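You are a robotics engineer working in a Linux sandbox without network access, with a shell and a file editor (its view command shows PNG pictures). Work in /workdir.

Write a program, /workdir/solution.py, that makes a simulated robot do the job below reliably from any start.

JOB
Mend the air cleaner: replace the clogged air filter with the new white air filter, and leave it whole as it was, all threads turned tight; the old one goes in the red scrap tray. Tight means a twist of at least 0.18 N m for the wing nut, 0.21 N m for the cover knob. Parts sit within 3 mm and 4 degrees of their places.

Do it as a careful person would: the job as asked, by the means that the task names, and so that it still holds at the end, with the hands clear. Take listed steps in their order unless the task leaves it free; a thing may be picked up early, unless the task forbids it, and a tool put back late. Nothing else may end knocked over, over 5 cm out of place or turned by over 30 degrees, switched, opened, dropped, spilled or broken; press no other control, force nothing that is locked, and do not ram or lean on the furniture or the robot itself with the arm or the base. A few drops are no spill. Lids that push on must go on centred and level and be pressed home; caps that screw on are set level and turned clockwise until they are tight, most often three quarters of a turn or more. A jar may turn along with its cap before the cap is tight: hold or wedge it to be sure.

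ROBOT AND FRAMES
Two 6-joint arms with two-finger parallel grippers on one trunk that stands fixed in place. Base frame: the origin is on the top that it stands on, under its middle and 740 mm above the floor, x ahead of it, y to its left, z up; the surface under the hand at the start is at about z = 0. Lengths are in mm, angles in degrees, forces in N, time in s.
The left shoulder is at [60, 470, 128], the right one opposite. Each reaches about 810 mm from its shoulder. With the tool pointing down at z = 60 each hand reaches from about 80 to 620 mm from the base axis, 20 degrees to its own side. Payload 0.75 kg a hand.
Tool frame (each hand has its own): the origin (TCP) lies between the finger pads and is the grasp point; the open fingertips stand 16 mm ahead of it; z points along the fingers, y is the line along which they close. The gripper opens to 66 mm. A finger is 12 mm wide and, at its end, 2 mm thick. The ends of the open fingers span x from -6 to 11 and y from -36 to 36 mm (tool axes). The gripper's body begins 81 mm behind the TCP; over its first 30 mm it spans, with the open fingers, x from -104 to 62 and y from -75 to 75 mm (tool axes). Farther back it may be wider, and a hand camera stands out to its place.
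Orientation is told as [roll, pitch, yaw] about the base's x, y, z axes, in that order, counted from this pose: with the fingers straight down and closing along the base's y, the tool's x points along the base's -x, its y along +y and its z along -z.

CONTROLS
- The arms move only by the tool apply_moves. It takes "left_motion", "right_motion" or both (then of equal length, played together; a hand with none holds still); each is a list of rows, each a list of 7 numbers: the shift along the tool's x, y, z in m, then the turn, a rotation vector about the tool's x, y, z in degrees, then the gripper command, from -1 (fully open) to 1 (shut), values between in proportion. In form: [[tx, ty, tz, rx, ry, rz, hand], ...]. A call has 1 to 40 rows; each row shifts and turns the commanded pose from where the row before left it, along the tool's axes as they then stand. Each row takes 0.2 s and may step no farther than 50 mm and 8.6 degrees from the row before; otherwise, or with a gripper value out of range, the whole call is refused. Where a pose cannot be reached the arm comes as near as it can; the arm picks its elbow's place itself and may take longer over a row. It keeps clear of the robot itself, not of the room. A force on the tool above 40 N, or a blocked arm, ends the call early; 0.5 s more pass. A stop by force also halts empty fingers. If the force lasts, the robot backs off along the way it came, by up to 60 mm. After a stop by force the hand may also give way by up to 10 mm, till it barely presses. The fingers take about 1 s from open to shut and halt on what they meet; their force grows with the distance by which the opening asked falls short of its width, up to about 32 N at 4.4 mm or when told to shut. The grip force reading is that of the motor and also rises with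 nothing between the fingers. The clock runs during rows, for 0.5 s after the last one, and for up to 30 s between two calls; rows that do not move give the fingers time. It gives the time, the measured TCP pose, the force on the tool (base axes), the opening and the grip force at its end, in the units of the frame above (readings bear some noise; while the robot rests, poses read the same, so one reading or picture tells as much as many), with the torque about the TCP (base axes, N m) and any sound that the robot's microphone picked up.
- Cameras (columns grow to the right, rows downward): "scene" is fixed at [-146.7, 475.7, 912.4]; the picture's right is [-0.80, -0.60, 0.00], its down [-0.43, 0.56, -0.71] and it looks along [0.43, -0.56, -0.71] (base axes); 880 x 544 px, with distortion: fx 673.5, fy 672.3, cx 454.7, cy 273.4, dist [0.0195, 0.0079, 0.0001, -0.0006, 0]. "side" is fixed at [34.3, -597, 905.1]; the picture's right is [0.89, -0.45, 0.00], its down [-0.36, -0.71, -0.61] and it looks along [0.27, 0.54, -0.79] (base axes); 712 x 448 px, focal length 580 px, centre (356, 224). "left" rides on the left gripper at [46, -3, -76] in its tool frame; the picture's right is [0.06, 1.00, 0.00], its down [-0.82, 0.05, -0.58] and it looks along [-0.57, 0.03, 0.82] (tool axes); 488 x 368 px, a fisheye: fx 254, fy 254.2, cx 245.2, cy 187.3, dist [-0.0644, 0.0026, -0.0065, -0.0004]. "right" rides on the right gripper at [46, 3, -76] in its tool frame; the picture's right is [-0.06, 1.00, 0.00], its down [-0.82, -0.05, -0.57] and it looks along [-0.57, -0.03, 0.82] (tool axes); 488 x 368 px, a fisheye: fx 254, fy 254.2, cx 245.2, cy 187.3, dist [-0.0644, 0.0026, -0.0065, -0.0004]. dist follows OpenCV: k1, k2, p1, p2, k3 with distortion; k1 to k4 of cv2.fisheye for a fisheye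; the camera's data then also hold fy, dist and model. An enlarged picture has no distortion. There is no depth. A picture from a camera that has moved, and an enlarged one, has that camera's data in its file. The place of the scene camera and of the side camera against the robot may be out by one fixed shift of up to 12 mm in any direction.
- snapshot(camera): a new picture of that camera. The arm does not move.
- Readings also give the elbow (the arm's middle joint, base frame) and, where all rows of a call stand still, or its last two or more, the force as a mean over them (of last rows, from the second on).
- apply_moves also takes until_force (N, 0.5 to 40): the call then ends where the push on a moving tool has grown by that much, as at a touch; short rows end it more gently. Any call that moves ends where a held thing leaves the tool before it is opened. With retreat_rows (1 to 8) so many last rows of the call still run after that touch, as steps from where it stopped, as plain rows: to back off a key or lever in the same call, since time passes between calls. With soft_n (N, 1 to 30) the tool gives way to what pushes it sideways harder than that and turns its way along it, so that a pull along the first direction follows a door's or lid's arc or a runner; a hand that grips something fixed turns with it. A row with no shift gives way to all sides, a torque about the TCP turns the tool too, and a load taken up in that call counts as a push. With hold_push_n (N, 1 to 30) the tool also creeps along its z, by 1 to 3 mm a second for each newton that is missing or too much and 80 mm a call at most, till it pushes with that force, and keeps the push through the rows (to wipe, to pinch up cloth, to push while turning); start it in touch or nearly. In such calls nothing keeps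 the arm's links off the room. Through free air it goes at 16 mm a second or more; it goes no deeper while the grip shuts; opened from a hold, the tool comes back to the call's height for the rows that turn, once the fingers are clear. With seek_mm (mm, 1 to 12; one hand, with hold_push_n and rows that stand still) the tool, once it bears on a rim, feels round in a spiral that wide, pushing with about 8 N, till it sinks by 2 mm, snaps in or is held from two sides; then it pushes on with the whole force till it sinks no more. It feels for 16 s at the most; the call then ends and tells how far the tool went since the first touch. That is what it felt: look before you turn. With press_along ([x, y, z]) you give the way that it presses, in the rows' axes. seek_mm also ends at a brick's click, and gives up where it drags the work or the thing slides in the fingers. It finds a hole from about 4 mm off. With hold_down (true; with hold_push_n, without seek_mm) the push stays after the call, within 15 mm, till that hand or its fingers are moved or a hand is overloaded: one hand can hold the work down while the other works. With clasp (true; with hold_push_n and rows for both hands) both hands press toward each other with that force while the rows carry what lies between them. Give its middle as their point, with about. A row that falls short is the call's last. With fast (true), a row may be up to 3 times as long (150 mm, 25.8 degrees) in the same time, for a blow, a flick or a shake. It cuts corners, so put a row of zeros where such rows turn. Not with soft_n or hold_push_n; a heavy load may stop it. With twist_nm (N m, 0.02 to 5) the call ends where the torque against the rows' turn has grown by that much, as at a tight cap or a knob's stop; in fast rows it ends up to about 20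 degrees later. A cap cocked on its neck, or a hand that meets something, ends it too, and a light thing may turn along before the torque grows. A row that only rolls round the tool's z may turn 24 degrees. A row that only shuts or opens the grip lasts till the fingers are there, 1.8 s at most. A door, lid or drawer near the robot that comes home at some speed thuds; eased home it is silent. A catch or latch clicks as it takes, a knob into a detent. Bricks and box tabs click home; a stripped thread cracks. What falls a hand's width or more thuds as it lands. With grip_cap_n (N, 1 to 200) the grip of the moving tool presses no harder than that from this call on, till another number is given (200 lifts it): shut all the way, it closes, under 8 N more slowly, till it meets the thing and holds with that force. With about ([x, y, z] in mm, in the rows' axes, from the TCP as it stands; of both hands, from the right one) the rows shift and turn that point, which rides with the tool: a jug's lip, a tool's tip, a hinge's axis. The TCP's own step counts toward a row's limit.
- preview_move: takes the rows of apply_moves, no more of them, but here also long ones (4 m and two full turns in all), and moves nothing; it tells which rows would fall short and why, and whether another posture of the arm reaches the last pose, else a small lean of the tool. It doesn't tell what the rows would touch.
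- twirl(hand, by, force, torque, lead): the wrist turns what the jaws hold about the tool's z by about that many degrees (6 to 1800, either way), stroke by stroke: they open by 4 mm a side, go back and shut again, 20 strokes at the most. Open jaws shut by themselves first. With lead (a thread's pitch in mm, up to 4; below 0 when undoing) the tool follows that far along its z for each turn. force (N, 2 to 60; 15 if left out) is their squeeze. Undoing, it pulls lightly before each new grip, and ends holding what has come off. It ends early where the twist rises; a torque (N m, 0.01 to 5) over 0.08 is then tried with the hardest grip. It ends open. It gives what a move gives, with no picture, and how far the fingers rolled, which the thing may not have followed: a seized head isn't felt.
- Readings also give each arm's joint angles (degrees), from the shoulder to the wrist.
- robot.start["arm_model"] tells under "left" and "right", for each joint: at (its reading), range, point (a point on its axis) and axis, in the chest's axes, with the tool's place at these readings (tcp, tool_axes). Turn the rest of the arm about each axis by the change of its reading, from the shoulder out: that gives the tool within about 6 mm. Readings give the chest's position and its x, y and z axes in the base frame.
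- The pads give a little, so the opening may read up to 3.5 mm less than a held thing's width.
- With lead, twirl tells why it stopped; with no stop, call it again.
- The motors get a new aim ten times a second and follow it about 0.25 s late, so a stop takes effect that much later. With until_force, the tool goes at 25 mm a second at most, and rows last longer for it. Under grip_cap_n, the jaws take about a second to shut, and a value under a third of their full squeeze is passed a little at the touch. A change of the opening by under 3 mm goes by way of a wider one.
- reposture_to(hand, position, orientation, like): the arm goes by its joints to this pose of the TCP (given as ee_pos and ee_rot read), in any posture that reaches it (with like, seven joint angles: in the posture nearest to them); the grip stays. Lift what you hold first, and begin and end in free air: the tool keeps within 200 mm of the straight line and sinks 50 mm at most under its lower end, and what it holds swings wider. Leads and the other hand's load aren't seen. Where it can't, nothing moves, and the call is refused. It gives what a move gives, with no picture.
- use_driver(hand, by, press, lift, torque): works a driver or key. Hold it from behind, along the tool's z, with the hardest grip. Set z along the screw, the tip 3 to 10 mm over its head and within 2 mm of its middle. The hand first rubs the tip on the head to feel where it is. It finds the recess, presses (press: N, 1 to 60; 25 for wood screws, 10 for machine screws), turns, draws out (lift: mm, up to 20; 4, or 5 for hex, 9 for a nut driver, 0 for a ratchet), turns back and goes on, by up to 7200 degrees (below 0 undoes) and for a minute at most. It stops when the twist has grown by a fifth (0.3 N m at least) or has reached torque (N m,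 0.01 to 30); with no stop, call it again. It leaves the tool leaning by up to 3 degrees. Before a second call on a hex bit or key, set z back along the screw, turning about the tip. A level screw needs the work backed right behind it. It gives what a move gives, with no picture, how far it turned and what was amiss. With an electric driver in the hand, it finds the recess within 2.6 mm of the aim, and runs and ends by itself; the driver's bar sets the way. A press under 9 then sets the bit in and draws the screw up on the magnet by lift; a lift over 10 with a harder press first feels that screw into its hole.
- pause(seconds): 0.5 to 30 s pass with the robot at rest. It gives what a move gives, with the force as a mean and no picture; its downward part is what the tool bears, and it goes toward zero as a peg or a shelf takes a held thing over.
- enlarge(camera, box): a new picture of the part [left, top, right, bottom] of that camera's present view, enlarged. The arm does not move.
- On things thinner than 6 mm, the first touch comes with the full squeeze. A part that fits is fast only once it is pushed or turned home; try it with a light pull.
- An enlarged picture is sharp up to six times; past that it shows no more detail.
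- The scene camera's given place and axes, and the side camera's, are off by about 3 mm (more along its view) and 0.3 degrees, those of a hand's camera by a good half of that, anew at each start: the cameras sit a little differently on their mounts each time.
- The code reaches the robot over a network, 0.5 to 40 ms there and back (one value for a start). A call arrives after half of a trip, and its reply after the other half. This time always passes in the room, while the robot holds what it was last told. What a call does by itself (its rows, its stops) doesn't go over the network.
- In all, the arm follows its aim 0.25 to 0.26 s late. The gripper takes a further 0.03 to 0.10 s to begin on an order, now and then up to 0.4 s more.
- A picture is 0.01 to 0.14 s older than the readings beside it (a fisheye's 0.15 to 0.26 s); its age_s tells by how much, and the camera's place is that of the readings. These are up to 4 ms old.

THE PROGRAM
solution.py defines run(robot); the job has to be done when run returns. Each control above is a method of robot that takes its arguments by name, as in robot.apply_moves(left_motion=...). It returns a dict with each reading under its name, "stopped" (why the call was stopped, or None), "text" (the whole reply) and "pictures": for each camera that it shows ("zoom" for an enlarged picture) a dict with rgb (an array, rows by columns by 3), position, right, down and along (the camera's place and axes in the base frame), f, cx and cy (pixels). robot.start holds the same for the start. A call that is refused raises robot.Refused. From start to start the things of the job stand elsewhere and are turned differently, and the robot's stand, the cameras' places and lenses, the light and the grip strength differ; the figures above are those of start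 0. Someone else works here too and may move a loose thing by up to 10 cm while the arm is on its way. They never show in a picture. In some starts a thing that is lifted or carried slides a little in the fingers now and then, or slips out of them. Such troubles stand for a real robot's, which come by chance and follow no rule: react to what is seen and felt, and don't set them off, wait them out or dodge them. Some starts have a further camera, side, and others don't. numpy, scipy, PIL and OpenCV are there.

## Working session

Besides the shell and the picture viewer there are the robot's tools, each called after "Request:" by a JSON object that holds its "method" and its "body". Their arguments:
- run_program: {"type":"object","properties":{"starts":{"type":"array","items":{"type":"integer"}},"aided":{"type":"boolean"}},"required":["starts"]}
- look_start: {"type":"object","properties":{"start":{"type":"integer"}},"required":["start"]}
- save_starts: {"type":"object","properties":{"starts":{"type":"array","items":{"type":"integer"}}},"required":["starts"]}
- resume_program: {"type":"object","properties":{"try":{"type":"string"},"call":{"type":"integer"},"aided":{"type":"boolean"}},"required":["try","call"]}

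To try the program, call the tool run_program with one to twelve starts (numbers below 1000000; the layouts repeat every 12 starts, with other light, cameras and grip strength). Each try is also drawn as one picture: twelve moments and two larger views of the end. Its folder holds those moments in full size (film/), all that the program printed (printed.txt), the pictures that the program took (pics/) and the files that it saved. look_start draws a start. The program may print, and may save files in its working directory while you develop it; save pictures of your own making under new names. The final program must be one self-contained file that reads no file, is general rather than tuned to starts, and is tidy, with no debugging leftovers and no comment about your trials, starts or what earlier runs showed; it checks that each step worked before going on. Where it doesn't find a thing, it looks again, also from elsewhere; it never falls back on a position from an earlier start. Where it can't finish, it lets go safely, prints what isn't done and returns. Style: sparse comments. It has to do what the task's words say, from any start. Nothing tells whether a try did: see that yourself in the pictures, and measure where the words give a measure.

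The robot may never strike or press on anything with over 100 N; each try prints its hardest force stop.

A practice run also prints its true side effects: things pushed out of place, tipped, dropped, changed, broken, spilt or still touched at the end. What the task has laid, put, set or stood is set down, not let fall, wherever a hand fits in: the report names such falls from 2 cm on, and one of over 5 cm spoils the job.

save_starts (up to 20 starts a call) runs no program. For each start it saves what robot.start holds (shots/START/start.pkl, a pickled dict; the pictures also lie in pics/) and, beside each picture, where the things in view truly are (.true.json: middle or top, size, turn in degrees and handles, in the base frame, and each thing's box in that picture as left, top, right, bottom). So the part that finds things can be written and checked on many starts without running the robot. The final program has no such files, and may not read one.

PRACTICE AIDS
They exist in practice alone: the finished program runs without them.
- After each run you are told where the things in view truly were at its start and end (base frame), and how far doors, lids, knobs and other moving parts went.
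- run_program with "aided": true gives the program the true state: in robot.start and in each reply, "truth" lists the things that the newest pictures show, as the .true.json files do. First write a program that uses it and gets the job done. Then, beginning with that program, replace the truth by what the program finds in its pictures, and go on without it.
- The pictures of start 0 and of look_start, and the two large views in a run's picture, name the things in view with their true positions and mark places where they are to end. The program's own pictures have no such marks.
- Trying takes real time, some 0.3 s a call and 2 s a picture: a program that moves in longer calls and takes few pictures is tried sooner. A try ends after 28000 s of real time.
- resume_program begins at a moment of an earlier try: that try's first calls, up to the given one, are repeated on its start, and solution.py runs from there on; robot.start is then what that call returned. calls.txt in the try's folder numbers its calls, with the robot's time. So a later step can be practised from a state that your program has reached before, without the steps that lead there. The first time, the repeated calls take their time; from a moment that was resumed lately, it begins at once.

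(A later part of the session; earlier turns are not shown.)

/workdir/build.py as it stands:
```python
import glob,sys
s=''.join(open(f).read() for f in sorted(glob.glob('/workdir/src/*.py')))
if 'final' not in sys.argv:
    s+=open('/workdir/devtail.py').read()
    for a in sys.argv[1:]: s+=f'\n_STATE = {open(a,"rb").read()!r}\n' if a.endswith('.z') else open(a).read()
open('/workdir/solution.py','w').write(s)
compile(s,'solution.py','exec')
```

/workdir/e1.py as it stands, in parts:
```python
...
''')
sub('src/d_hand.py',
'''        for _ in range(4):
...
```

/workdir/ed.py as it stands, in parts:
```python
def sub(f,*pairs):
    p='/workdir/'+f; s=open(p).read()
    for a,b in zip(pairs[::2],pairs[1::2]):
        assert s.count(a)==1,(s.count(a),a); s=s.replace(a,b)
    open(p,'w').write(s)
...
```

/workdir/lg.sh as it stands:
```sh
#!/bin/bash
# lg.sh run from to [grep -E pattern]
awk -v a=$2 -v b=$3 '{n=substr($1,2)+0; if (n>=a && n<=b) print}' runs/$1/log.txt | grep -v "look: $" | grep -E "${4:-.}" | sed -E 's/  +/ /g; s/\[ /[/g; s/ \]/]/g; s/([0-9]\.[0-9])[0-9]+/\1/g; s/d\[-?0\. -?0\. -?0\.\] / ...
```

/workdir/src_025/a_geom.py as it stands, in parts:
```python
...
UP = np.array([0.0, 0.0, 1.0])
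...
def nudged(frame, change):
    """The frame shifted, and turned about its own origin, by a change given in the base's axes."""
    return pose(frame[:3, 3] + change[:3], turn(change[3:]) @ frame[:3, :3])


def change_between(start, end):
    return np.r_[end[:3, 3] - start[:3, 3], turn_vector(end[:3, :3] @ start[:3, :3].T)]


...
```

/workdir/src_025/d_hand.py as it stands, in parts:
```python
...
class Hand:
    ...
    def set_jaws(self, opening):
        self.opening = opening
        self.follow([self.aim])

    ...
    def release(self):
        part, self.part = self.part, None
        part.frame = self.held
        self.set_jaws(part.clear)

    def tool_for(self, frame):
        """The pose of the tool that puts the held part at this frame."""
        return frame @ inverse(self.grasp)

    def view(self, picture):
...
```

```bash
cd /workdir && grep -E "^\[(75[3-9]|76[0-9]) " runs/027_start142/log.txt | cut -c1-260; grep -h "stopped in" runs/025_*/log.txt | sed -E 's/.*stopped in row [0-9]+ \([a-z]+ hand\): //' | sort | uniq -c; tail -40 runs/027_start142/calls.txt | cut -c1-250 | head -12
```

```text
[753 1074]       l 14 rows d[0. 0. 0.] r-301  p[262.1, 25.3, 181.4] q6 142.6 F[0.3, -1.1, 1.2] T-2 w43.5  
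[754 1076]       l 1 rows d[0. 0. 0.] r0  p[263.3, 25.5, 181.5] q6 142.9 F[-1.1, 3.5, -0.3] T-2 w26.5  
[755 1076]       l 1 rows d[ 0.05 -0.03  2.  ] r0  p[263.3, 25.5, 181.5] q6 142.9 F[0.7, -1.6, 2.7] T-1 w26.5  
[756 1080]       l 31 rows d[-0.    0.    0.84] r301 {'twist_nm': 0.32} p[263.9, 21.8, 181.0] q6 13.2 F[-2.3, 5.5, 0.5] T-35 w26.7 stopped in row 14 (left hand): the torque grew by the amount asked; the commanded pose is now the measured one 
[757 1081]       l 1 rows d[0. 0. 0.] r4  p[263.9, 21.8, 181.0] q6 13.3 F[-3.2, 5.7, -0.2] T24 w26.5  
[759 1083]       l 1 rows d[0. 0. 0.] r4  p[263.8, 21.7, 181.0] q6 11.2 F[1.3, -5.1, 5.5] T51 w26.7  
[760 1084]   twist_to: 0.44
[761 1085]       l 1 rows d[0. 0. 0.] r0  p[263.8, 21.7, 181.0] q6 7.7 F[2.9, -5.4, 2.6] T2 w43.7  
[761 1085]   tighten: cover knob 0.44
[762 1086]       l 4 rows d[  0.12   0.09 -30.  ] r0  p[263.1, 23.2, 212.8] q6 7.7 F[-4.9, 10.0, -4.5] T3 w43.7  
[763 1087]       l 2 rows d[  3.13   0.19 -44.66] r-3  p[261.9, 26.1, 258.1] q6 10.0 F[-5.2, 11.4, -5.1] T-1 w65.5  
[764 1088]       l 5 rows d[0. 0. 0.] r-108  p[262.0, 25.4, 258.0] q6 118.4 F[-1.0, 2.8, -0.5] T-3 w65.5  
[765 1089]       l 1 rows d[ 0.7   0.64 -0.  ] r0  p[261.7, 25.7, 257.9] q6 118.6 F[-5.0, 11.0, -6.3] T-2 w65.5  
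[766 1090]       l 2 rows d[ 0.48 -0.74 39.28] r0  p[262.9, 23.1, 209.5] q6 118.6 F[5.6, -13.4, 4.2] T-3 w65.5  
[768 1091]   look: 
[768 1091]   observe: err [ 0.88 -5.83  2.5  -1.32 -0.04 -6.28] q89 view 768
[768 1091]   inspect: cover knob [  0.46   0.14 160.84] tilt [-1.05 -0.77] yaw 119.4 q90 view 768 TRUE [260.0, 20.0] foot 160.0 yaw 60.0 tilt 0
[768 1091] PRINT cover knob: 1.0 mm off its seat, tight at 0.44 N m
[768 1091] > sight left scrap tray
[769 1092]       l 2 rows d[ -1.03   0.34 -38.94] r-3  p[261.8, 25.2, 257.8] q6 121.2 F[-5.0, 10.8, -6.5] T3 w65.5  
    285 the force on the tool changed by as much as was asked; the commanded pose now lies on the row's line, as far along as the tool got 
      1 the held thing left the tool; the commanded pose is now the measured one 
     24 the torque grew by the amount asked; the commanded pose is now the measured one 
754 1075.7 s apply_moves
755 1076.4 s apply_moves
756 1080.1 s apply_moves
757 1080.8 s apply_moves
758 1081.9 s pause
759 1082.6 s apply_moves
760 1083.8 s pause
761 1084.7 s apply_moves
762 1086.0 s apply_moves
763 1086.9 s apply_moves
764 1088.5 s apply_moves
765 1089.2 s apply_moves
```

```bash
cd /workdir && for f in runs/025_*/log.txt; do awk '/tighten: wing nut/{g=1} g&&/approach/{print; n++; if(n==2) exit}' $f | sed -E 's/.*lag//' | tr '\n' ' '; echo; done; grep -h "approach" runs/025_*/log.txt | sed -E 's/.*lag \[([^]]*)\].*/\1/' | awk 'NF==6{print $6}' | sort -n | awk '{a[NR]=$1} END{print a[1],a[int(NR*.05)],a[int(NR*.25)],a[int(NR*.5)],a[int(NR*.75)],a[int(NR*.95)],a[NR]}'
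```

```text
 [-1.45 -2.63 -2.19 -0.19 -0.2  -0.36]  [-1.28 -0.57 -3.76 -0.05  0.36 -0.11] 
 [-1.02 -3.14 -2.52 -0.53 -0.24 -0.53]  [ 0.16 -2.36  5.62  0.88 -0.07 -0.6 ] 
 [ 0.08 -4.73  0.41 -0.55 -0.53 -0.34]  [-0.33 -0.39 -1.9  -0.14 -0.08 -0.19] 
 [ 3.83  0.21 -0.39  1.22  0.22 -0.83]  [-2.35  1.5   2.92 -0.17 -0.27 -0.57] 
 [-1.3  -2.62 -1.66 -0.48  0.23 -0.24]  [-0.5  -1.01  0.16  0.53 -0.3  -0.33] 
 [ 1.42 -4.64 -0.02 -0.54 -0.81 -0.3 ]  [ 0.7  -1.19 -0.69 -0.09 -0.19 -0.27] 
 [ 1.53  0.09 -0.82  0.56 -0.15 -0.45]  [-1.84  2.94  8.92 -1.28 -0.3  -0.2 ] 
 [ 0.12  0.64 -1.04  0.68 -0.39 -0.13]  [-1.91  1.67  7.91 -0.84 -0.6   0.11] 
 [ 1.26 -4.23 -2.29 -0.83 -0.5  -0.13]  [ 0.22 -2.47  0.21  0.17  0.06 -0.41] 
 [-0.3  -3.57 -1.9  -0.64 -0.17 -0.35]  [ 1.53 -0.71 -2.94  0.16 -0.19 -0.37] 
 [-1.47  0.85 -1.96  0.29  0.41  0.22]  [-1.81  1.99  8.74 -0.65 -0.32  0.05] 
 [-1.22 -1.17 -3.71 -0.74  0.45 -0.37]  [ 0.61 -2.56  6.15  0.67 -0.35 -0.45] 
-1.24 -0.75 -0.33 -0.12 0.07 0.33 0.7
```

```bash
cd /workdir && for f in runs/025_*/log.txt; do s=$(grep -m1 '> undo' $f | awk '{print substr($5,1,1)}'); echo -n "$f $s "; grep -E "^\[[0-9 ]*\] +$s [0-9]+ rows" $f | tail -1 | sed -E 's/.* p\[/[/; s/ F.*//' | tr '\n' ' '; grep observe $f | tail -1 | sed -E 's/.*err//; s/ q.*//'; done
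```

```text
runs/025_start132/log.txt r [298.8, -473.6, 317.6] q6 -5.7  [ 5.86  2.49  1.74 -0.77 -0.11 -1.33]
runs/025_start133/log.txt r [306.3, -467.6, 313.2] q6 -4.1  [12.75  0.24  1.56  0.13  1.24 -3.1 ]
runs/025_start134/log.txt r [290.1, -468.4, 316.2] q6 -6.0  [21.84  6.52 -1.54 -0.93 -4.09 -3.11]
runs/025_start135/log.txt l [269.0, 482.8, 319.3] q6 2.4  [ 6.74 -4.95  1.92 -1.41 -0.81 -4.28]
runs/025_start136/log.txt r [308.1, -463.2, 324.0] q6 -0.9  [-0.96 -5.83  2.88  2.7   2.16 -1.91]
runs/025_start137/log.txt r [313.1, -463.2, 318.2] q6 0.4  [-0.27  6.39 -0.98  1.2  -1.02  1.02]
runs/025_start138/log.txt l [277.0, 472.7, 322.6] q6 -4.9  [ 1.58  4.19 -2.73  1.67  1.93  4.62]
runs/025_start139/log.txt l [267.7, 477.7, 312.3] q6 0.8  [ 5.64 -4.5   3.68 -0.84  0.68  0.01]
runs/025_start140/log.txt r [313.1, -457.9, 317.4] q6 -1.2  [ 1.61 -2.15  1.32  2.36  0.64 -3.11]
runs/025_start141/log.txt r [304.3, -452.8, 320.9] q6 0.2  [ 8.68 -9.7   1.62 -1.33  0.39 -0.22]
runs/025_start142/log.txt l [281.4, 480.1, 313.1] q6 6.1  [ 0.89 -5.62  2.3  -1.37 -0.01 -6.28]
runs/025_start143/log.txt r [307.6, -480.5, 312.0] q6 -6.0  [ 8.55 10.93  4.19  2.15  1.   -2.97]
```

```bash
cd /workdir && python3 - <<'E'
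from ed import *
sub('src/d_hand.py',
'''        part.frame = self.held
        self.set_jaws(part.clear)
''','''        part.frame = self.held
        self.set_jaws(part.clear)
        # After a stop on torque, only the free wrist shows how far the aim has turned.
        yaw = change_between(self.aim, self.reading)[5]
        if abs(yaw) > 1.5:
            self.aim = nudged(self.aim, np.r_[0, 0, 0, UP * yaw])
''')
E
python3 build.py
```

```text
(no output)
```

Request:
{"method": "run_program", "body": {"starts": [144,145,146,147,148,149,150,151,152,153,154,155]}}

```text
start 144: the program ran to its end; ended at 1159 s after 826 calls; force stops 0; side effects: none; picture: runs/028_start144/film.png
truly, at the start (base frame, mm): white air filter middle [373.0, -188.0, 25.0], turned 41.0 degrees; air cleaner cover middle [260.0, -280.0, 116.0], turned -90.0 degrees; cover knob middle [260.0, -280.0, 170.0], turned -90.0 degrees; red scrap tray top [280.0, 100.0, 4.0], turned -90.0 degrees; beige paver middle [520.0, -530.0, 12.0], turned -82.0 degrees
truly, at the end (base frame, mm): white air filter middle [260.0, -280.0, 97.0], turned 59.0 degrees; air cleaner cover middle [260.0, -281.0, 116.0], turned -94.0 degrees; cover knob middle [260.0, -280.0, 170.0], turned 60.0 degrees; clogged air filter middle [284.0, 102.0, 29.0], turned -160.0 degrees; red scrap tray top [280.0, 100.0, 4.0], turned -90.0 degrees; beige paver middle [520.0, -530.0, 12.0], turned -82.0 degrees
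new filter: 1.2 mm off its seat
filter plate: 1.0 mm off its seat
wing nut: 0.4 mm off its seat, tight at 0.38 N m
cover: 0.7 mm off its seat
cover knob: 1.3 mm off its seat, tight at 0.43 N m
calls 826 t 1159.5 cpu 26

start 145: the program ran to its end; ended at 1277 s after 904 calls; force stops 0; side effects: none; picture: runs/028_start145/film.png
truly, at the start (base frame, mm): white air filter middle [145.0, 151.0, 25.0], turned 64.0 degrees; air cleaner cover middle [160.0, -80.0, 116.0], turned -90.0 degrees; cover knob middle [160.0, -80.0, 170.0], turned -90.0 degrees; red scrap tray top [180.0, 300.0, 4.0], turned -90.0 degrees; leaflet middle [396.0, 327.0, 133.0], turned -99.0 degrees; red scrap tray middle [180.0, 300.0, 18.0], turned -90.0 degrees; beige paver middle [420.0, -330.0, 12.0], turned -82.0 degrees
truly, at the end (base frame, mm): white air filter middle [160.0, -80.0, 97.0], turned -104.0 degrees; air cleaner cover middle [160.0, -81.0, 116.0], turned -75.0 degrees; cover knob middle [160.0, -80.0, 170.0], turned -58.0 degrees; clogged air filter middle [171.0, 292.0, 29.0], turned 129.0 degrees; red scrap tray top [180.0, 300.0, 4.0], turned -90.0 degrees; leaflet middle [396.0, 327.0, 133.0], turned -99.0 degrees; beige paver middle [420.0, -330.0, 12.0], turned -82.0 degrees; red scrap tray middle [180.0, 300.0, 18.0], turned -90.0 degrees
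Trying again: the filter plate slipped
Trying again: the new filter slipped
new filter: 1.0 mm off its seat
filter plate: 1.0 mm off its seat
wing nut: 0.1 mm off its seat, tight at 0.34 N m
cover: 0.9 mm off its seat
cover knob: 1.0 mm off its seat, tight at 0.43 N m
calls 904 t 1276.6 cpu 29

start 146: the program ran to its end; ended at 1259 s after 880 calls; force stops 0; side effects: none; picture: runs/028_start146/film.png
truly, at the start (base frame, mm): white air filter middle [200.0, -84.0, 25.0], turned 0.0 degrees; air cleaner cover middle [10.0, -130.0, 116.0], turned -90.0 degrees; cover knob middle [10.0, -130.0, 170.0], turned -90.0 degrees; red scrap tray top [30.0, 250.0, 4.0], turned -90.0 degrees; leaflet middle [380.0, 286.0, 133.0], turned -80.0 degrees; beige paver middle [270.0, -380.0, 12.0], turned -82.0 degrees
truly, at the end (base frame, mm): white air filter middle [10.0, -130.0, 97.0], turned 44.0 degrees; air cleaner cover middle [10.0, -131.0, 116.0], turned -118.0 degrees; cover knob middle [10.0, -130.0, 170.0], turned 62.0 degrees; clogged air filter middle [27.0, 246.0, 29.0], turned 66.0 degrees; red scrap tray top [30.0, 250.0, 4.0], turned -90.0 degrees; leaflet middle [380.0, 286.0, 133.0], turned -80.0 degrees; beige paver middle [270.0, -380.0, 12.0], turned -82.0 degrees
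new filter: 1.5 mm off its seat
filter plate: 1.5 mm off its seat
wing nut: 0.3 mm off its seat, tight at 0.38 N m
cover: 1.4 mm off its seat
cover knob: 1.2 mm off its seat, tight at 0.39 N m
calls 880 t 1259.3 cpu 28

start 147: the program ran to its end; ended at 1243 s after 873 calls; force stops 0; side effects: none; picture: runs/028_start147/film.png
truly, at the start (base frame, mm): white air filter middle [309.0, 57.0, 25.0], turned 31.0 degrees; air cleaner cover middle [160.0, 20.0, 116.0], turned -90.0 degrees; cover knob middle [160.0, 20.0, 170.0], turned -90.0 degrees; red scrap tray top [231.0, 233.0, 4.0], turned -127.0 degrees; red scrap tray middle [231.0, 233.0, 18.0], turned -127.0 degrees; beige paver middle [420.0, -230.0, 12.0], turned -82.0 degrees; leaflet middle [537.0, 439.0, 133.0], turned -79.0 degrees
truly, at the end (base frame, mm): white air filter middle [160.0, 20.0, 97.0], turned 45.0 degrees; air cleaner cover middle [159.0, 21.0, 116.0], turned -83.0 degrees; cover knob middle [160.0, 20.0, 170.0], turned 63.0 degrees; clogged air filter middle [229.0, 232.0, 29.0], turned -58.0 degrees; red scrap tray top [231.0, 233.0, 4.0], turned -127.0 degrees; leaflet middle [537.0, 439.0, 133.0], turned -79.0 degrees; red scrap tray middle [231.0, 233.0, 18.0], turned -127.0 degrees; beige paver middle [420.0, -230.0, 12.0], turned -82.0 degrees
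new filter: 0.8 mm off its seat
filter plate: 0.9 mm off its seat
wing nut: 0.3 mm off its seat, tight at 0.33 N m
cover: 1.4 mm off its seat
cover knob: 0.8 mm off its seat, tight at 0.44 N m
calls 873 t 1243.0 cpu 20

start 148: the program ran to its end; ended at 516 s after 378 calls; force stops 0; side effects: none; picture: runs/028_start148/film.png
truly, at the start (base frame, mm): white air filter middle [378.0, -284.0, 25.0], turned -173.0 degrees; air cleaner cover middle [260.0, -280.0, 116.0], turned -90.0 degrees; cover knob middle [260.0, -280.0, 170.0], turned -90.0 degrees; red scrap tray top [280.0, 100.0, 4.0], turned -90.0 degrees; beige paver middle [520.0, -530.0, 12.0], turned -82.0 degrees
truly, at the end (base frame, mm): white air filter middle [378.0, -284.0, 25.0], turned -173.0 degrees; filter plate middle [166.0, -341.0, 7.0], turned 57.0 degrees; air cleaner cover middle [401.0, -416.0, 44.0], turned -172.0 degrees; wing nut middle [175.0, -156.0, 9.0], turned -61.0 degrees; cover knob middle [115.0, -240.0, 11.0], turned 164.0 degrees; clogged air filter middle [260.0, -280.0, 97.0], turned -90.0 degrees; red scrap tray top [280.0, 100.0, 4.0], turned -90.0 degrees; beige paver middle [520.0, -530.0, 12.0], turned -82.0 degrees
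Trying again: the filter plate slipped
Trying again: the fingers did not get round the filter plate
Trying again: the fingers did not get round the filter plate
Trying again: the fingers did not get round the filter plate
Trying again: the fingers did not get round the filter plate
Trying again: the fingers did not get round the filter plate
Stopped: too many tries went wrong.
Not done: remove the filter plate, scrap the clogged filter, install the new filter, install the filter plate, install the wing nut, install the cover, install the cover knob, recheck the clogged filter
calls 378 t 515.7 cpu 18

start 149: the program ran to its end; ended at 1273 s after 885 calls; force stops 0; side effects: none; picture: runs/028_start149/film.png
truly, at the start (base frame, mm): white air filter middle [140.0, -186.0, 25.0], turned -53.0 degrees; air cleaner cover middle [10.0, -180.0, 116.0], turned -90.0 degrees; cover knob middle [10.0, -180.0, 170.0], turned -90.0 degrees; red scrap tray top [30.0, 200.0, 4.0], turned -90.0 degrees; leaflet middle [361.0, 276.0, 133.0], turned -71.0 degrees; beige paver middle [270.0, -430.0, 12.0], turned -82.0 degrees
truly, at the end (base frame, mm): white air filter middle [11.0, -180.0, 97.0], turned 38.0 degrees; air cleaner cover middle [10.0, -180.0, 116.0], turned -93.0 degrees; cover knob middle [10.0, -180.0, 170.0], turned 62.0 degrees; clogged air filter middle [24.0, 200.0, 29.0], turned -158.0 degrees; red scrap tray top [30.0, 200.0, 4.0], turned -90.0 degrees; beige paver middle [270.0, -430.0, 12.0], turned -82.0 degrees; leaflet middle [361.0, 276.0, 133.0], turned -71.0 degrees
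new filter: 0.9 mm off its seat
filter plate: 0.7 mm off its seat
wing nut: 0.9 mm off its seat, tight at 0.34 N m
cover: 0.7 mm off its seat
cover knob: 1.0 mm off its seat, tight at 0.42 N m
calls 885 t 1272.5 cpu 25

start 150: the program ran to its end; ended at 1198 s after 859 calls; force stops 0; side effects: none; picture: runs/028_start150/film.png
truly, at the start (base frame, mm): white air filter middle [365.0, 59.0, 25.0], turned -73.0 degrees; air cleaner cover middle [260.0, 20.0, 116.0], turned -90.0 degrees; cover knob middle [260.0, 20.0, 170.0], turned -90.0 degrees; red scrap tray top [280.0, 400.0, 4.0], turned -90.0 degrees; red scrap tray middle [280.0, 400.0, 18.0], turned -90.0 degrees; leaflet middle [535.0, 420.0, 133.0], turned -84.0 degrees
truly, at the end (base frame, mm): white air filter middle [260.0, 20.0, 97.0], turned -42.0 degrees; air cleaner cover middle [260.0, 21.0, 116.0], turned -77.0 degrees; cover knob middle [260.0, 20.0, 170.0], turned 60.0 degrees; clogged air filter middle [280.0, 409.0, 29.0], turned -43.0 degrees; red scrap tray top [280.0, 400.0, 4.0], turned -90.0 degrees; red scrap tray middle [280.0, 400.0, 18.0], turned -90.0 degrees; leaflet middle [535.0, 420.0, 133.0], turned -84.0 degrees
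new filter: 0.9 mm off its seat
filter plate: 1.0 mm off its seat
wing nut: 0.5 mm off its seat, tight at 0.40 N m
cover: 1.3 mm off its seat
cover knob: 0.9 mm off its seat, tight at 0.42 N m
calls 859 t 1198.3 cpu 26

start 151: the program ran to its end; ended at 1338 s after 954 calls; force stops 0; side effects: none; picture: runs/028_start151/film.png
truly, at the start (base frame, mm): white air filter middle [224.0, 143.0, 25.0], turned -121.0 degrees; air cleaner cover middle [260.0, 20.0, 116.0], turned -90.0 degrees; cover knob middle [260.0, 20.0, 170.0], turned -90.0 degrees; red scrap tray top [280.0, 400.0, 4.0], turned -90.0 degrees; red scrap tray middle [280.0, 400.0, 18.0], turned -90.0 degrees; leaflet middle [652.0, 398.0, 133.0], turned -104.0 degrees; beige paver middle [520.0, -230.0, 12.0], turned -82.0 degrees
truly, at the end (base frame, mm): white air filter middle [260.0, 20.0, 97.0], turned -164.0 degrees; air cleaner cover middle [259.0, 20.0, 116.0], turned -91.0 degrees; cover knob middle [260.0, 20.0, 170.0], turned 61.0 degrees; clogged air filter middle [273.0, 401.0, 29.0], turned 136.0 degrees; red scrap tray top [280.0, 400.0, 4.0], turned -90.0 degrees; red scrap tray middle [280.0, 400.0, 18.0], turned -90.0 degrees; leaflet middle [652.0, 398.0, 133.0], turned -104.0 degrees
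new filter: 1.1 mm off its seat
filter plate: 1.0 mm off its seat
Trying again: the wing nut slipped
wing nut: 0.9 mm off its seat, tight at 0.38 N m
cover: 1.4 mm off its seat
cover knob: 1.0 mm off its seat, tight at 0.43 N m
calls 954 t 1337.9 cpu 27

start 152: the program ran to its end; ended at 1266 s after 895 calls; force stops 0; side effects: none; picture: runs/028_start152/film.png
truly, at the start (base frame, mm): white air filter middle [106.0, -31.0, 25.0], turned -89.0 degrees; air cleaner cover middle [60.0, -180.0, 116.0], turned -90.0 degrees; cover knob middle [60.0, -180.0, 170.0], turned -90.0 degrees; red scrap tray top [80.0, 200.0, 4.0], turned -90.0 degrees; beige paver middle [320.0, -430.0, 12.0], turned -82.0 degrees; leaflet middle [325.0, 172.0, 133.0], turned -97.0 degrees
truly, at the end (base frame, mm): white air filter middle [60.0, -180.0, 97.0], turned -11.0 degrees; air cleaner cover middle [60.0, -181.0, 116.0], turned -100.0 degrees; cover knob middle [60.0, -180.0, 170.0], turned 61.0 degrees; clogged air filter middle [99.0, 202.0, 29.0], turned 98.0 degrees; red scrap tray top [80.0, 200.0, 4.0], turned -90.0 degrees; beige paver middle [320.0, -430.0, 12.0], turned -82.0 degrees; leaflet middle [325.0, 172.0, 133.0], turned -97.0 degrees
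new filter: 0.9 mm off its seat
filter plate: 0.9 mm off its seat
wing nut: 0.5 mm off its seat, tight at 0.35 N m
cover: 1.0 mm off its seat
cover knob: 1.0 mm off its seat, tight at 0.42 N m
calls 895 t 1265.7 cpu 27

start 153: the program ran to its end; ended at 1159 s after 832 calls; force stops 0; side effects: none; picture: runs/028_start153/film.png
truly, at the start (base frame, mm): white air filter middle [92.0, -21.0, 25.0], turned -82.0 degrees; air cleaner cover middle [110.0, -180.0, 116.0], turned -90.0 degrees; cover knob middle [110.0, -180.0, 170.0], turned -90.0 degrees; red scrap tray top [130.0, 200.0, 4.0], turned -90.0 degrees; leaflet middle [367.0, 327.0, 133.0], turned -75.0 degrees; beige paver middle [370.0, -430.0, 12.0], turned -82.0 degrees; red scrap tray middle [130.0, 200.0, 18.0], turned -90.0 degrees
truly, at the end (base frame, mm): white air filter middle [110.0, -180.0, 97.0], turned 10.0 degrees; air cleaner cover middle [110.0, -181.0, 116.0], turned -92.0 degrees; cover knob middle [110.0, -180.0, 170.0], turned 1.0 degrees; clogged air filter middle [135.0, 199.0, 29.0], turned 149.0 degrees; red scrap tray top [130.0, 200.0, 4.0], turned -90.0 degrees; leaflet middle [367.0, 327.0, 133.0], turned -75.0 degrees; beige paver middle [370.0, -430.0, 12.0], turned -82.0 degrees; red scrap tray middle [130.0, 200.0, 18.0], turned -90.0 degrees
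new filter: 0.9 mm off its seat
filter plate: 0.9 mm off its seat
wing nut: 0.2 mm off its seat, tight at 0.33 N m
cover: 0.8 mm off its seat
cover knob: 0.8 mm off its seat, tight at 0.39 N m
calls 832 t 1158.7 cpu 29

start 154: the program ran to its end; ended at 1159 s after 824 calls; force stops 0; side effects: none; picture: runs/028_start154/film.png
truly, at the start (base frame, mm): white air filter middle [298.0, 228.0, 25.0], turned -70.0 degrees; air cleaner cover middle [260.0, 20.0, 116.0], turned -90.0 degrees; cover knob middle [260.0, 20.0, 170.0], turned -90.0 degrees; red scrap tray top [280.0, 400.0, 4.0], turned -90.0 degrees; red scrap tray middle [280.0, 400.0, 18.0], turned -90.0 degrees; leaflet middle [582.0, 396.0, 133.0], turned -103.0 degrees; beige paver middle [520.0, -230.0, 12.0], turned -82.0 degrees
truly, at the end (base frame, mm): white air filter middle [260.0, 20.0, 97.0], turned 55.0 degrees; air cleaner cover middle [260.0, 19.0, 116.0], turned -95.0 degrees; cover knob middle [260.0, 20.0, 170.0], turned 59.0 degrees; clogged air filter middle [276.0, 398.0, 29.0], turned -56.0 degrees; red scrap tray top [280.0, 400.0, 4.0], turned -90.0 degrees; red scrap tray middle [280.0, 400.0, 18.0], turned -90.0 degrees; leaflet middle [582.0, 396.0, 133.0], turned -103.0 degrees
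new filter: 1.1 mm off its seat
filter plate: 1.3 mm off its seat
wing nut: 1.0 mm off its seat, tight at 0.41 N m
cover: 0.7 mm off its seat
cover knob: 0.9 mm off its seat, tight at 0.46 N m
calls 824 t 1159.2 cpu 21

start 155: the program ran to its end; ended at 1209 s after 858 calls; force stops 0; side effects: none; picture: runs/028_start155/film.png
truly, at the start (base frame, mm): white air filter middle [367.0, 60.0, 25.0], turned 100.0 degrees; air cleaner cover middle [260.0, -80.0, 116.0], turned -90.0 degrees; cover knob middle [260.0, -80.0, 170.0], turned -90.0 degrees; red scrap tray top [280.0, 300.0, 4.0], turned -90.0 degrees; red scrap tray middle [280.0, 300.0, 18.0], turned -90.0 degrees
truly, at the end (base frame, mm): white air filter middle [260.0, -80.0, 97.0], turned 136.0 degrees; air cleaner cover middle [260.0, -81.0, 116.0], turned -92.0 degrees; cover knob middle [260.0, -80.0, 170.0], turned 60.0 degrees; clogged air filter middle [279.0, 304.0, 29.0], turned 67.0 degrees; red scrap tray top [280.0, 300.0, 4.0], turned -90.0 degrees; red scrap tray middle [280.0, 300.0, 18.0], turned -90.0 degrees; beige paver middle [520.0, -330.0, 12.0], turned -82.0 degrees; leaflet middle [660.0, 331.0, 133.0], turned -87.0 degrees
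new filter: 0.7 mm off its seat
filter plate: 0.7 mm off its seat
wing nut: 1.0 mm off its seat, tight at 0.34 N m
cover: 1.0 mm off its seat
cover knob: 1.2 mm off its seat, tight at 0.41 N m
calls 858 t 1208.8 cpu 26
```

```bash
cd /workdir; n=$(grep -m1 "PRINT Trying" runs/028_start148/log.txt | sed -E 's/\[([0-9]+).*/\1/'); W=175 ./lg.sh 028_start148 $((n-22)) $((n+30)) | cut -c1-175; ls runs/028_start148/states
```

```text
[295 413] r 5 d[-2.7 0.3 23.5] p[178.2,-152.9,40.5] q6 -49.3 F[-0.5,1.6,2.2] T-5 w13.6 
[295 413] approach: miss [-0.5 -1.8 0.6 -0.0 0.1 0.2] lag [-0.2 -2.1 -7.8 0.1 0.4 0.1]
[296 415] r 12 d[-3.7 -1.0 49.8] {'until_force': np.float64(5.0)} p[178.9,-153.2,18.2] q6 -49.2 F[-0.2,1.1,-0.9] T4 w13.9 STOP7 the force on the tool changed by as much as was
[297 416] r 7 d[-2.1 -0.5 27.6] {'until_force': np.float64(5.0)} p[178.9,-153.5,18.2] q6 -49.3 F[1.1,0.8,0.1] T2 w13.6 STOP2 the force on the tool changed by as much as was as
[297 416] feel: True z 20.7 foot -1.0
[298 417] r 1 p[179.1,-153.7,18.2] q6 -49.4 F[1.3,2.4,-1.2] T2 w45.8 
[299 419] r 5 d[3.1 0.8 -41.7] p[177.3,-159.1,53.1] q6 -50.0 F[0.4,0.7,-4.7] T3 w45.8 
[299 419] > remove filter plate
[299 419] > take_off filter plate
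[300 421] r 6 d[19.0 8.9 -174.7] p[177.2,-160.0,227.3] q6 -51.8 F[0.4,0.3,-2.9] T-3 w65.8 
[301 422] r 5 d[143.6 -37.4 10.7] r30 p[268.5,-280.9,234.7] q6 -48.6 F[3.5,4.3,3.4] T-6 w65.8 
[302 423] r 2 d[-2.1 1.1 48.4] p[266.0,-283.2,188.8] q6 -48.5 F[3.1,3.0,2.4] T-1 w65.8 
[304 424] observe: err [-9.3 -11.3 2.8 2.4 2.1 -2.7] q90
[304 424] inspect: filter plate [-0.0 0.0 122.6] tilt [0.0 0.1] yaw 0.0 q90 
[305 426] r 6 d[-2.5 0.8 40.1] p[263.3,-282.0,151.8] q6 -47.0 F[0.4,0.0,2.8] T-1 w39.6 
[306 428] r 5 d[-1.3 -2.1 -3.0] p[266.0,-280.4,155.0] q6 -47.0 F[0.5,1.6,2.5] T-6 w39.6 
[307 429] r 5 d[-0.0 0.4 0.0] p[265.9,-280.8,155.7] q6 -46.9 F[-0.2,0.5,2.6] T-3 w39.6 
[308 431] r 5 d[-0.3 0.3 0.5] p[265.8,-278.3,154.9] q6 -46.3 F[0.1,1.5,3.2] T-4 w39.6 
[309 432] r 5 d[1.5 0.4 0.0] p[265.4,-279.0,153.7] q6 -46.8 F[1.0,2.3,2.6] T-3 w39.6 
[309 432] approach: miss [-0.0 -1.4 1.1 0.1 -0.0 -0.1] lag [0.5 -2.8 -4.7 0.1 0.3 0.1]
[310 434] r 4 d[-0.6 0.4 14.3] {'until_force': np.float64(8.0)} p[265.9,-279.7,140.1] q6 -46.8 F[0.3,0.8,3.4] T-3 w39.6 
[310 434] feel: False z 142.9
[311 435] r 1 p[265.4,-279.6,139.2] q6 -46.9 F[-1.1,-1.3,2.3] T-1 w20.9 
[312 436] r 1 d[0.1 -0.1 -3.9] p[264.7,-280.5,139.6] q6 -46.9 F[-1.6,1.0,-4.2] T5 w20.9 
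[313 437] r 4 d[0.4 -0.2 -9.9] {'until_force': np.float64(13.0)} p[264.7,-280.3,146.7] q6 -47.0 F[3.4,5.2,-6.6] T1 w20.9 
[314 438] r 2 d[0.1 -0.0 -2.9] {'until_force': np.float64(13.0)} p[264.6,-280.2,149.2] q6 -47.0 F[2.1,3.1,-5.3] T1 w20.9 
[314 438] feel: False z 152.0 foot 132.7
[315 440] r 6 d[2.4 -1.7 -57.7] p[265.1,-281.7,204.8] q6 -47.9 F[1.1,0.8,-5.2] T-1 w20.9 
[315 440] free_place: [260. -140. 0.]
[315 440] > set_down right 
[316 441] r 2 d[3.7 -0.4 -32.1] p[265.5,-284.5,240.9] q6 -48.6 F[-1.2,-1.1,-4.0] T2 w20.9 
[317 441] r 1 r16 p[265.5,-284.3,241.9] q6 -32.6 F[1.3,0.4,-1.0] T-3 w0.0 
[317 441] NOTE heard: thud
[317 441] PRINT Trying again: the filter plate slipped
[319 444] r 1 p[265.1,-283.8,242.2] q6 -32.4 F[-1.6,-0.7,-2.5] T1 w40.0 
[320 445] r 3 d[1.3 -0.6 -24.9] p[264.1,-284.4,266.1] q6 -32.7 F[-3.0,-2.3,-3.5] T-2 w40.0 
[320 445] > locate right filter plate
[321 447] r 3 d[-2.9 1.8 76.9] r-16 p[265.9,-283.4,191.5] q6 -47.4 F[2.6,3.1,2.6] T-2 w66.0 
[323 448] observe: err [-9.3 -11.2 2.8 2.2 2.0 -2.7] q89
[323 448] inspect: filter plate [0.2 1.5 116.0] tilt [-0.4 1.1] yaw -14.7 q68 (best of 2) 
[323 448] > remove filter plate
[323 448] > take_off filter plate
[324 449] r 1 d[0.1 -0.0 0.0] p[265.7,-283.6,190.6] q6 -47.4 F[3.0,2.9,2.4] T-4 w66.0 
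[326 450] observe: err [-9.5 -11.7 2.9 2.4 2.0 -2.7] q88
[326 450] inspect: filter plate [0.2 1.4 116.1] tilt [-0.4 0.9] yaw 1.4 q68 (best of 2) 
[327 452] r 6 d[-6.0 0.9 46.2] r-1 p[264.9,-278.2,149.4] q6 -47.5 F[-0.5,1.2,2.9] T-5 w40.0 
[328 453] r 5 d[0.2 -0.6 1.2] p[266.2,-279.2,147.1] q6 -48.3 F[-0.4,0.7,2.7] T-4 w40.0 
[329 455] r 5 d[-0.5 0.3 -0.8] p[265.0,-279.2,146.8] q6 -48.2 F[0.6,1.6,3.3] T0 w40.0 
[330 456] r 5 d[-0.4 -0.4 -1.0] p[265.8,-277.0,149.2] q6 -47.3 F[-0.2,2.1,3.7] T-3 w40.0 
[331 458] r 5 d[0.9 0.2 0.7] p[266.7,-278.8,147.3] q6 -48.4 F[0.1,-0.8,1.7] T-1 w40.0 
[331 458] approach: miss [-1.1 0.3 0.9 -0.0 -0.0 -0.2] lag [0.2 -2.8 -4.1 0.0 0.3 0.1]
[332 459] r 4 d[-0.6 0.4 14.5] {'until_force': np.float64(8.0)} p[266.9,-278.6,137.0] q6 -48.3 F[0.7,0.1,2.8] T0 w40.3 STOP4 the force on the tool changed by as much as was as
[333 460] r 2 d[-0.1 0.1 4.2] {'until_force': np.float64(8.0)} p[266.8,-278.5,137.0] q6 -48.3 F[-0.4,-1.2,1.4] T-2 w40.0 STOP2 the force on the tool changed by as much as was 
[333 460] feel: True z 139.9
[334 462] r 4 d[1.2 -0.8 -29.9] p[265.8,-279.9,161.8] q6 -48.3 F[0.8,0.1,-3.4] T1 w40.0 
[334 462] PRINT Trying again: the fingers did not get round the filter plate
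[334 462] > remove filter plate
[334 462] > take_off filter plate
[335 463] r 1 d[4.4 0.4 -23.7] r2 p[264.1,-285.2,183.1] q6 -48.2 F[0.2,1.5,-3.7] T5 w66.0 
[337 464] observe: err [-9.4 -11.0 3.0 2.1 2.1 -2.8] q86
[337 464] inspect: filter plate [0.3 1.8 116.0] tilt [-0.0 0.6] yaw -3.3 q69 (best of 2) 
[338 466] r 6 d[-5.1 0.8 46.3] r3 p[266.9,-279.1,147.2] q6 -43.6 F[0.0,0.8,2.7] T2 w40.0 
[339 468] r 5 d[-0.2 0.8 -0.8] p[266.2,-276.9,149.1] q6 -43.7 F[-0.2,0.8,3.1] T-4 w40.0 
[340 469] r 5 d[1.3 0.2 0.8] p[264.5,-278.8,146.8] q6 -43.6 F[0.5,1.5,3.1] T-1 w40.0 
[341 471] r 5 d[0.1 -0.9 -0.8] p[265.4,-277.6,148.4] q6 -43.3 F[0.1,0.5,1.8] T-4 w40.0 
[342 472] r 5 d[0.9 -0.3 0.3] p[265.8,-280.8,145.9] q6 -44.1 F[1.9,2.5,2.5] T-1 w40.0 
[343 474] r 5 d[-1.2 -0.0 -1.5] p[266.6,-278.5,148.4] q6 -43.6 F[0.5,0.6,2.5] T-3 w40.0 
[343 474] approach: miss [-0.7 -0.4 -0.4 -0.1 0.1 0.1] lag [-0.0 -4.0 -2.3 -0.3 0.8 -0.2]
[344 476] r 5 d[-0.6 0.4 15.8] {'until_force': np.float64(8.0)} p[266.3,-279.2,137.2] q6 -43.5 F[-1.4,-1.7,-1.5] T0 w39.8 STOP5 the force on the tool changed by as much as was
[345 477] r 2 d[-0.1 0.1 4.6] {'until_force': np.float64(8.0)} p[266.3,-279.0,137.2] q6 -43.4 F[-0.7,-2.5,-0.1] T5 w40.0 STOP2 the force on the tool changed by as much as was 
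[345 477] feel: True z 140.3
[346 478] r 4 d[1.1 -0.7 -29.9] p[265.3,-280.5,162.1] q6 -43.7 F[0.7,0.9,-3.0] T2 w40.0 
[346 478] PRINT Trying again: the fingers did not get round the filter plate
[346 478] > remove filter plate
[346 478] > take_off filter plate
[347 479] r 1 d[5.3 0.2 -25.0] r-3 p[263.5,-284.6,185.1] q6 -47.8 F[-0.3,1.2,-4.2] T1 w66.0 
0026.z
0121.z
0150.z
0299.z
0317.z
0334.z
0346.z
0357.z
0365.z
```

View /workdir/runs/028_start148/film.png

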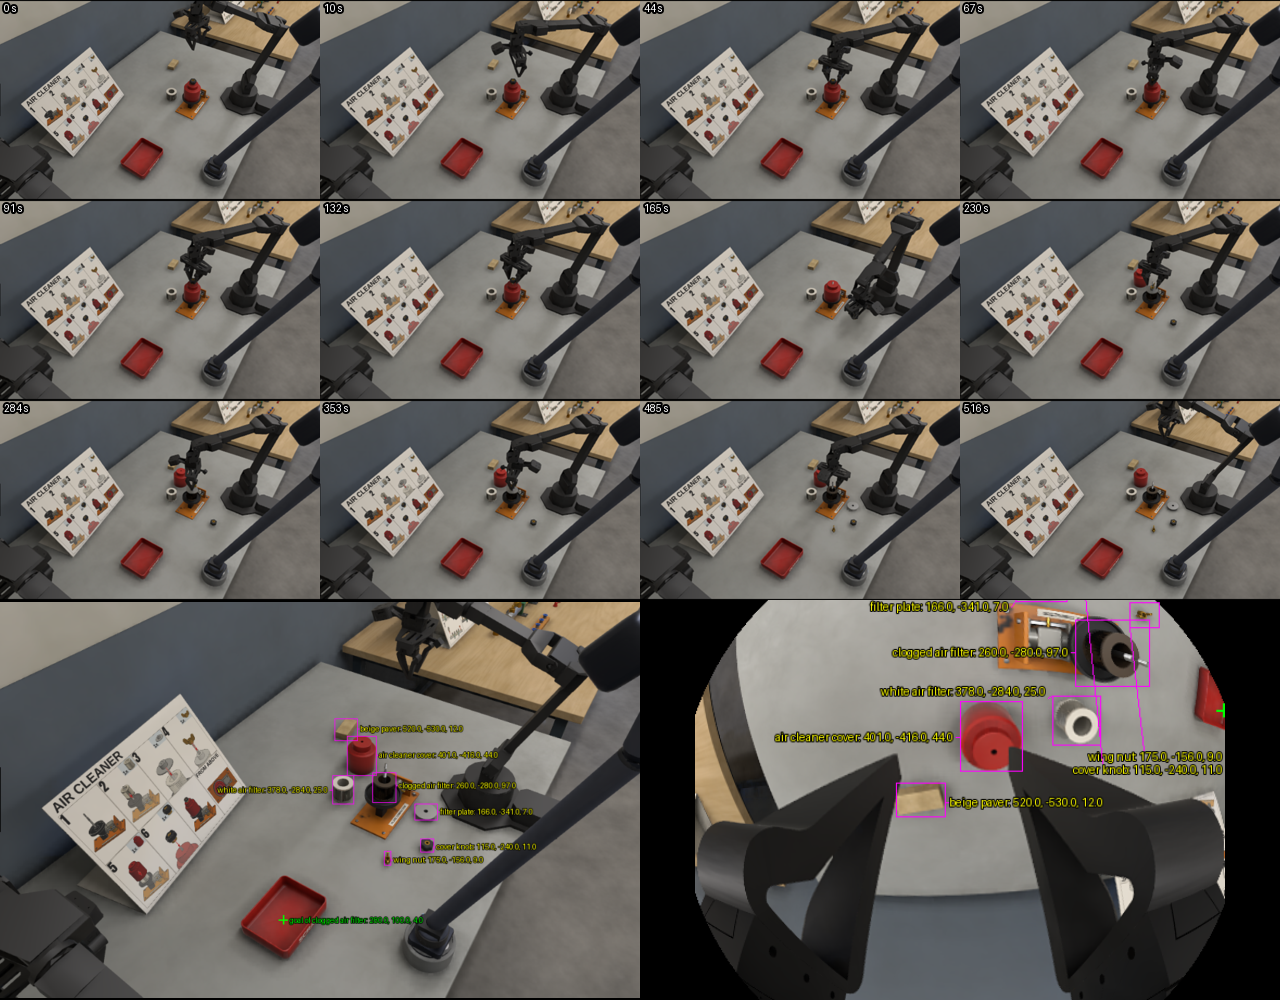

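```bash
cd /workdir && python3 - <<'E'
import cv2,glob,numpy as np
fs=sorted(glob.glob('/workdir/runs/028_start148/film/*.png'))
i=cv2.imread(fs[-1]); c=cv2.resize(i[150:290,330:490],None,fx=5,fy=5,interpolation=cv2.INTER_CUBIC)
cv2.imwrite('/workdir/pics/m.png',c)
E
for s in 145 151; do for n in $(grep "PRINT Trying" runs/028_start$s/log.txt | sed -E 's/\[([0-9]+).*/\1/'); do echo "== $s $n"; W=150 ./lg.sh 028_start$s $((n-3)) $((n+9)) | cut -c1-150; done; done
```

```text
== 145 337
[334 470] r 12 d[1.9 -0.8 54.7] {'until_force': np.float64(11.0)} p[311.7,-261.1,72.7] q6 37.2 F[0.7,-0.9,1.5] T-3 w21.0 
[334 470] feel: False z 74.4 foot 54.7
[336 471] look: in hand [-0.1 1.5 19.8] tilt [0.0 0.9] yaw -89.5 q93 
[337 473] r 5 d[1.2 0.3 22.8] p[311.0,-260.0,50.1] q6 37.5 F[1.4,1.3,0.4] T4 w0.0 STOP5 the held thing left the tool
[337 473] PRINT Trying again: the filter plate slipped
[339 476] r 1 p[310.9,-260.1,50.1] q6 37.5 F[0.3,1.6,-0.4] T3 w40.0 
[340 477] r 3 d[-1.1 0.3 -24.9] p[308.7,-261.8,68.4] q6 37.3 F[-0.3,0.2,-4.1] T0 w40.0 
[340 477] > locate right filter plate
[340 477] > sight right filter plate
[341 478] r 1 d[0.7 4.1 4.2] p[309.3,-257.5,71.5] q6 37.1 F[-4.0,-2.3,-1.0] T2 w40.0 
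[342 479] r 3 d[0.1 -0.1 7.0] {'until_force': np.float64(11.0)} p[311.4,-255.6,66.7] q6 37.1 F[-0.7,0.0,2.2] T3 w40.0 
[343 480] r 2 d[0.0 -0.0 2.2] {'until_force': np.float64(11.0)} p[311.6,-255.6,64.7] q6 37.1 F[0.0,0.6,2.5] T6 w40.0 
[343 480] feel: False z 66.4
[345 481] spot: filter plate [310.4 -258.2 1.5] tilt [-2.0 -0.0] yaw -88.4 q79 
[345 481] > remove filter plate
[345 481] > scrap clogged filter
[345 481] > take_off clogged filter
[346 483] r 7 d[-4.6 11.3 -214.9] p[309.3,-252.0,273.0] q6 37.1 F[-1.8,-1.3,-3.1] T-4 w65.9 
== 145 475
[472 666] r 2 d[0.0 0.0 1.7] {'until_force': np.float64(8.0)} p[307.0,-30.8,42.5] q6 44.8 F[0.8,1.0,2.9] T-2 w65.9 
[472 666] feel: False z 44.1
[473 668] r 1 p[307.5,-31.0,42.1] q6 44.6 F[-1.9,-2.0,5.1] T-4 w51.7 
[474 669] r 3 d[-0.4 -0.1 -19.9] p[305.6,-34.6,48.0] q6 44.6 F[-1.3,-0.7,-3.5] T-2 w51.5 
[474 669] > put_on new filter
[475 671] r 10 d[-12.3 3.9 -236.8] p[306.9,-32.0,188.4] q6 44.4 F[0.0,2.2,2.5] T-2 w0.0 STOP8 the held thing left the tool
[475 671] PRINT Trying again: the new filter slipped
[477 674] r 1 p[307.0,-32.8,185.3] q6 44.4 F[-2.1,-3.0,-1.8] T2 w65.9 
[478 676] r 3 d[-1.3 0.5 -24.9] p[306.3,-34.2,210.8] q6 44.4 F[-5.2,-9.1,-3.9] T-3 w65.9 
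[478 676] > locate right new filter
[478 676] > sight right new filter
[479 677] r 4 d[3.4 -2.2 105.3] p[307.6,-31.6,110.5] q6 44.9 F[-0.1,-0.4,2.7] T1 w65.9 
[480 678] r 5 d[0.4 0.0 16.4] {'until_force': np.float64(11.0)} p[307.4,-31.8,93.2] q6 44.9 F[0.4,0.6,2.5] T3 w65.9 
[480 678] feel: False z 94.8
[482 680] spot: new filter [302.1 -39.3 0.1] tilt [-0.3 0.3] yaw 100.9 q99 
[482 680] > install new filter
[482 680] > fetch right new filter
[482 680] > pick_up right new filter
[482 680] > sight right new filter
[483 680] r 1 d[3.3 2. -0.2] r2 p[306.3,-32.4,89.4] q6 47.5 F[2.3,4.0,2.6] T2 w65.9 
== 151 630
[627 859] l 7 d[-4.8 2.0 29.4] {'until_force': np.float64(5.0)} p[264.4,24.3,167.7] q6 86.6 F[1.7,-3.3,0.1] T2 w12.5 STOP2 the force on the tool chang
[628 860] l 7 d[-4.3 1.7 26.2] {'until_force': np.float64(5.0)} p[264.3,24.4,163.9] q6 86.6 F[1.3,-2.4,-1.1] T0 w12.5 STOP2 the force on the tool chan
[629 861] l 6 d[-3.7 1.5 22.5] {'until_force': np.float64(5.0)} p[264.4,23.9,163.4] q6 86.6 F[4.9,-6.4,3.5] T-2 w12.5 STOP2 the force on the tool chan
[629 861] feel: True z 167.1 foot 146.3
[630 862] l 2 d[6.0 -2.1 -36.7] p[265.1,22.5,175.5] q6 87.3 F[-4.3,5.5,-34.0] T8 w5.5 
[630 862] PRINT Trying again: the wing nut slipped
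[632 864] l 1 p[263.8,22.6,190.1] q6 87.3 F[1.1,-0.9,-3.6] T3 w45.3 
[633 865] l 3 d[4.0 -1.6 -24.6] p[263.5,23.0,226.2] q6 88.2 F[-4.4,9.6,-5.6] T3 w45.3 
[633 865] > locate left wing nut
[634 867] l 4 d[3.2 0.4 27.8] r-20 p[259.4,19.4,198.1] q6 110.8 F[3.0,-6.4,4.0] T-5 w66.0 
[636 868] observe: err [3.8 1.4 3.4 -1.1 0.8 0.0] q89
[636 868] inspect: wing nut [-0.0 -0.1 142.8] tilt [-0.1 0.3] yaw 50.8 q92 
[636 868] > install wing nut
[637 869] l 1 d[-0.3 -0.5 1.9] p[259.7,19.3,197.0] q6 110.9 F[2.3,-6.6,4.0] T-1 w66.0 
[639 870] observe: err [3.8 1.2 3.7 -1.1 0.8 0.0] q91
[639 870] inspect: wing nut [0. -0.0 142.5] tilt [-0.1 0.4] yaw 50.8 q92 
```

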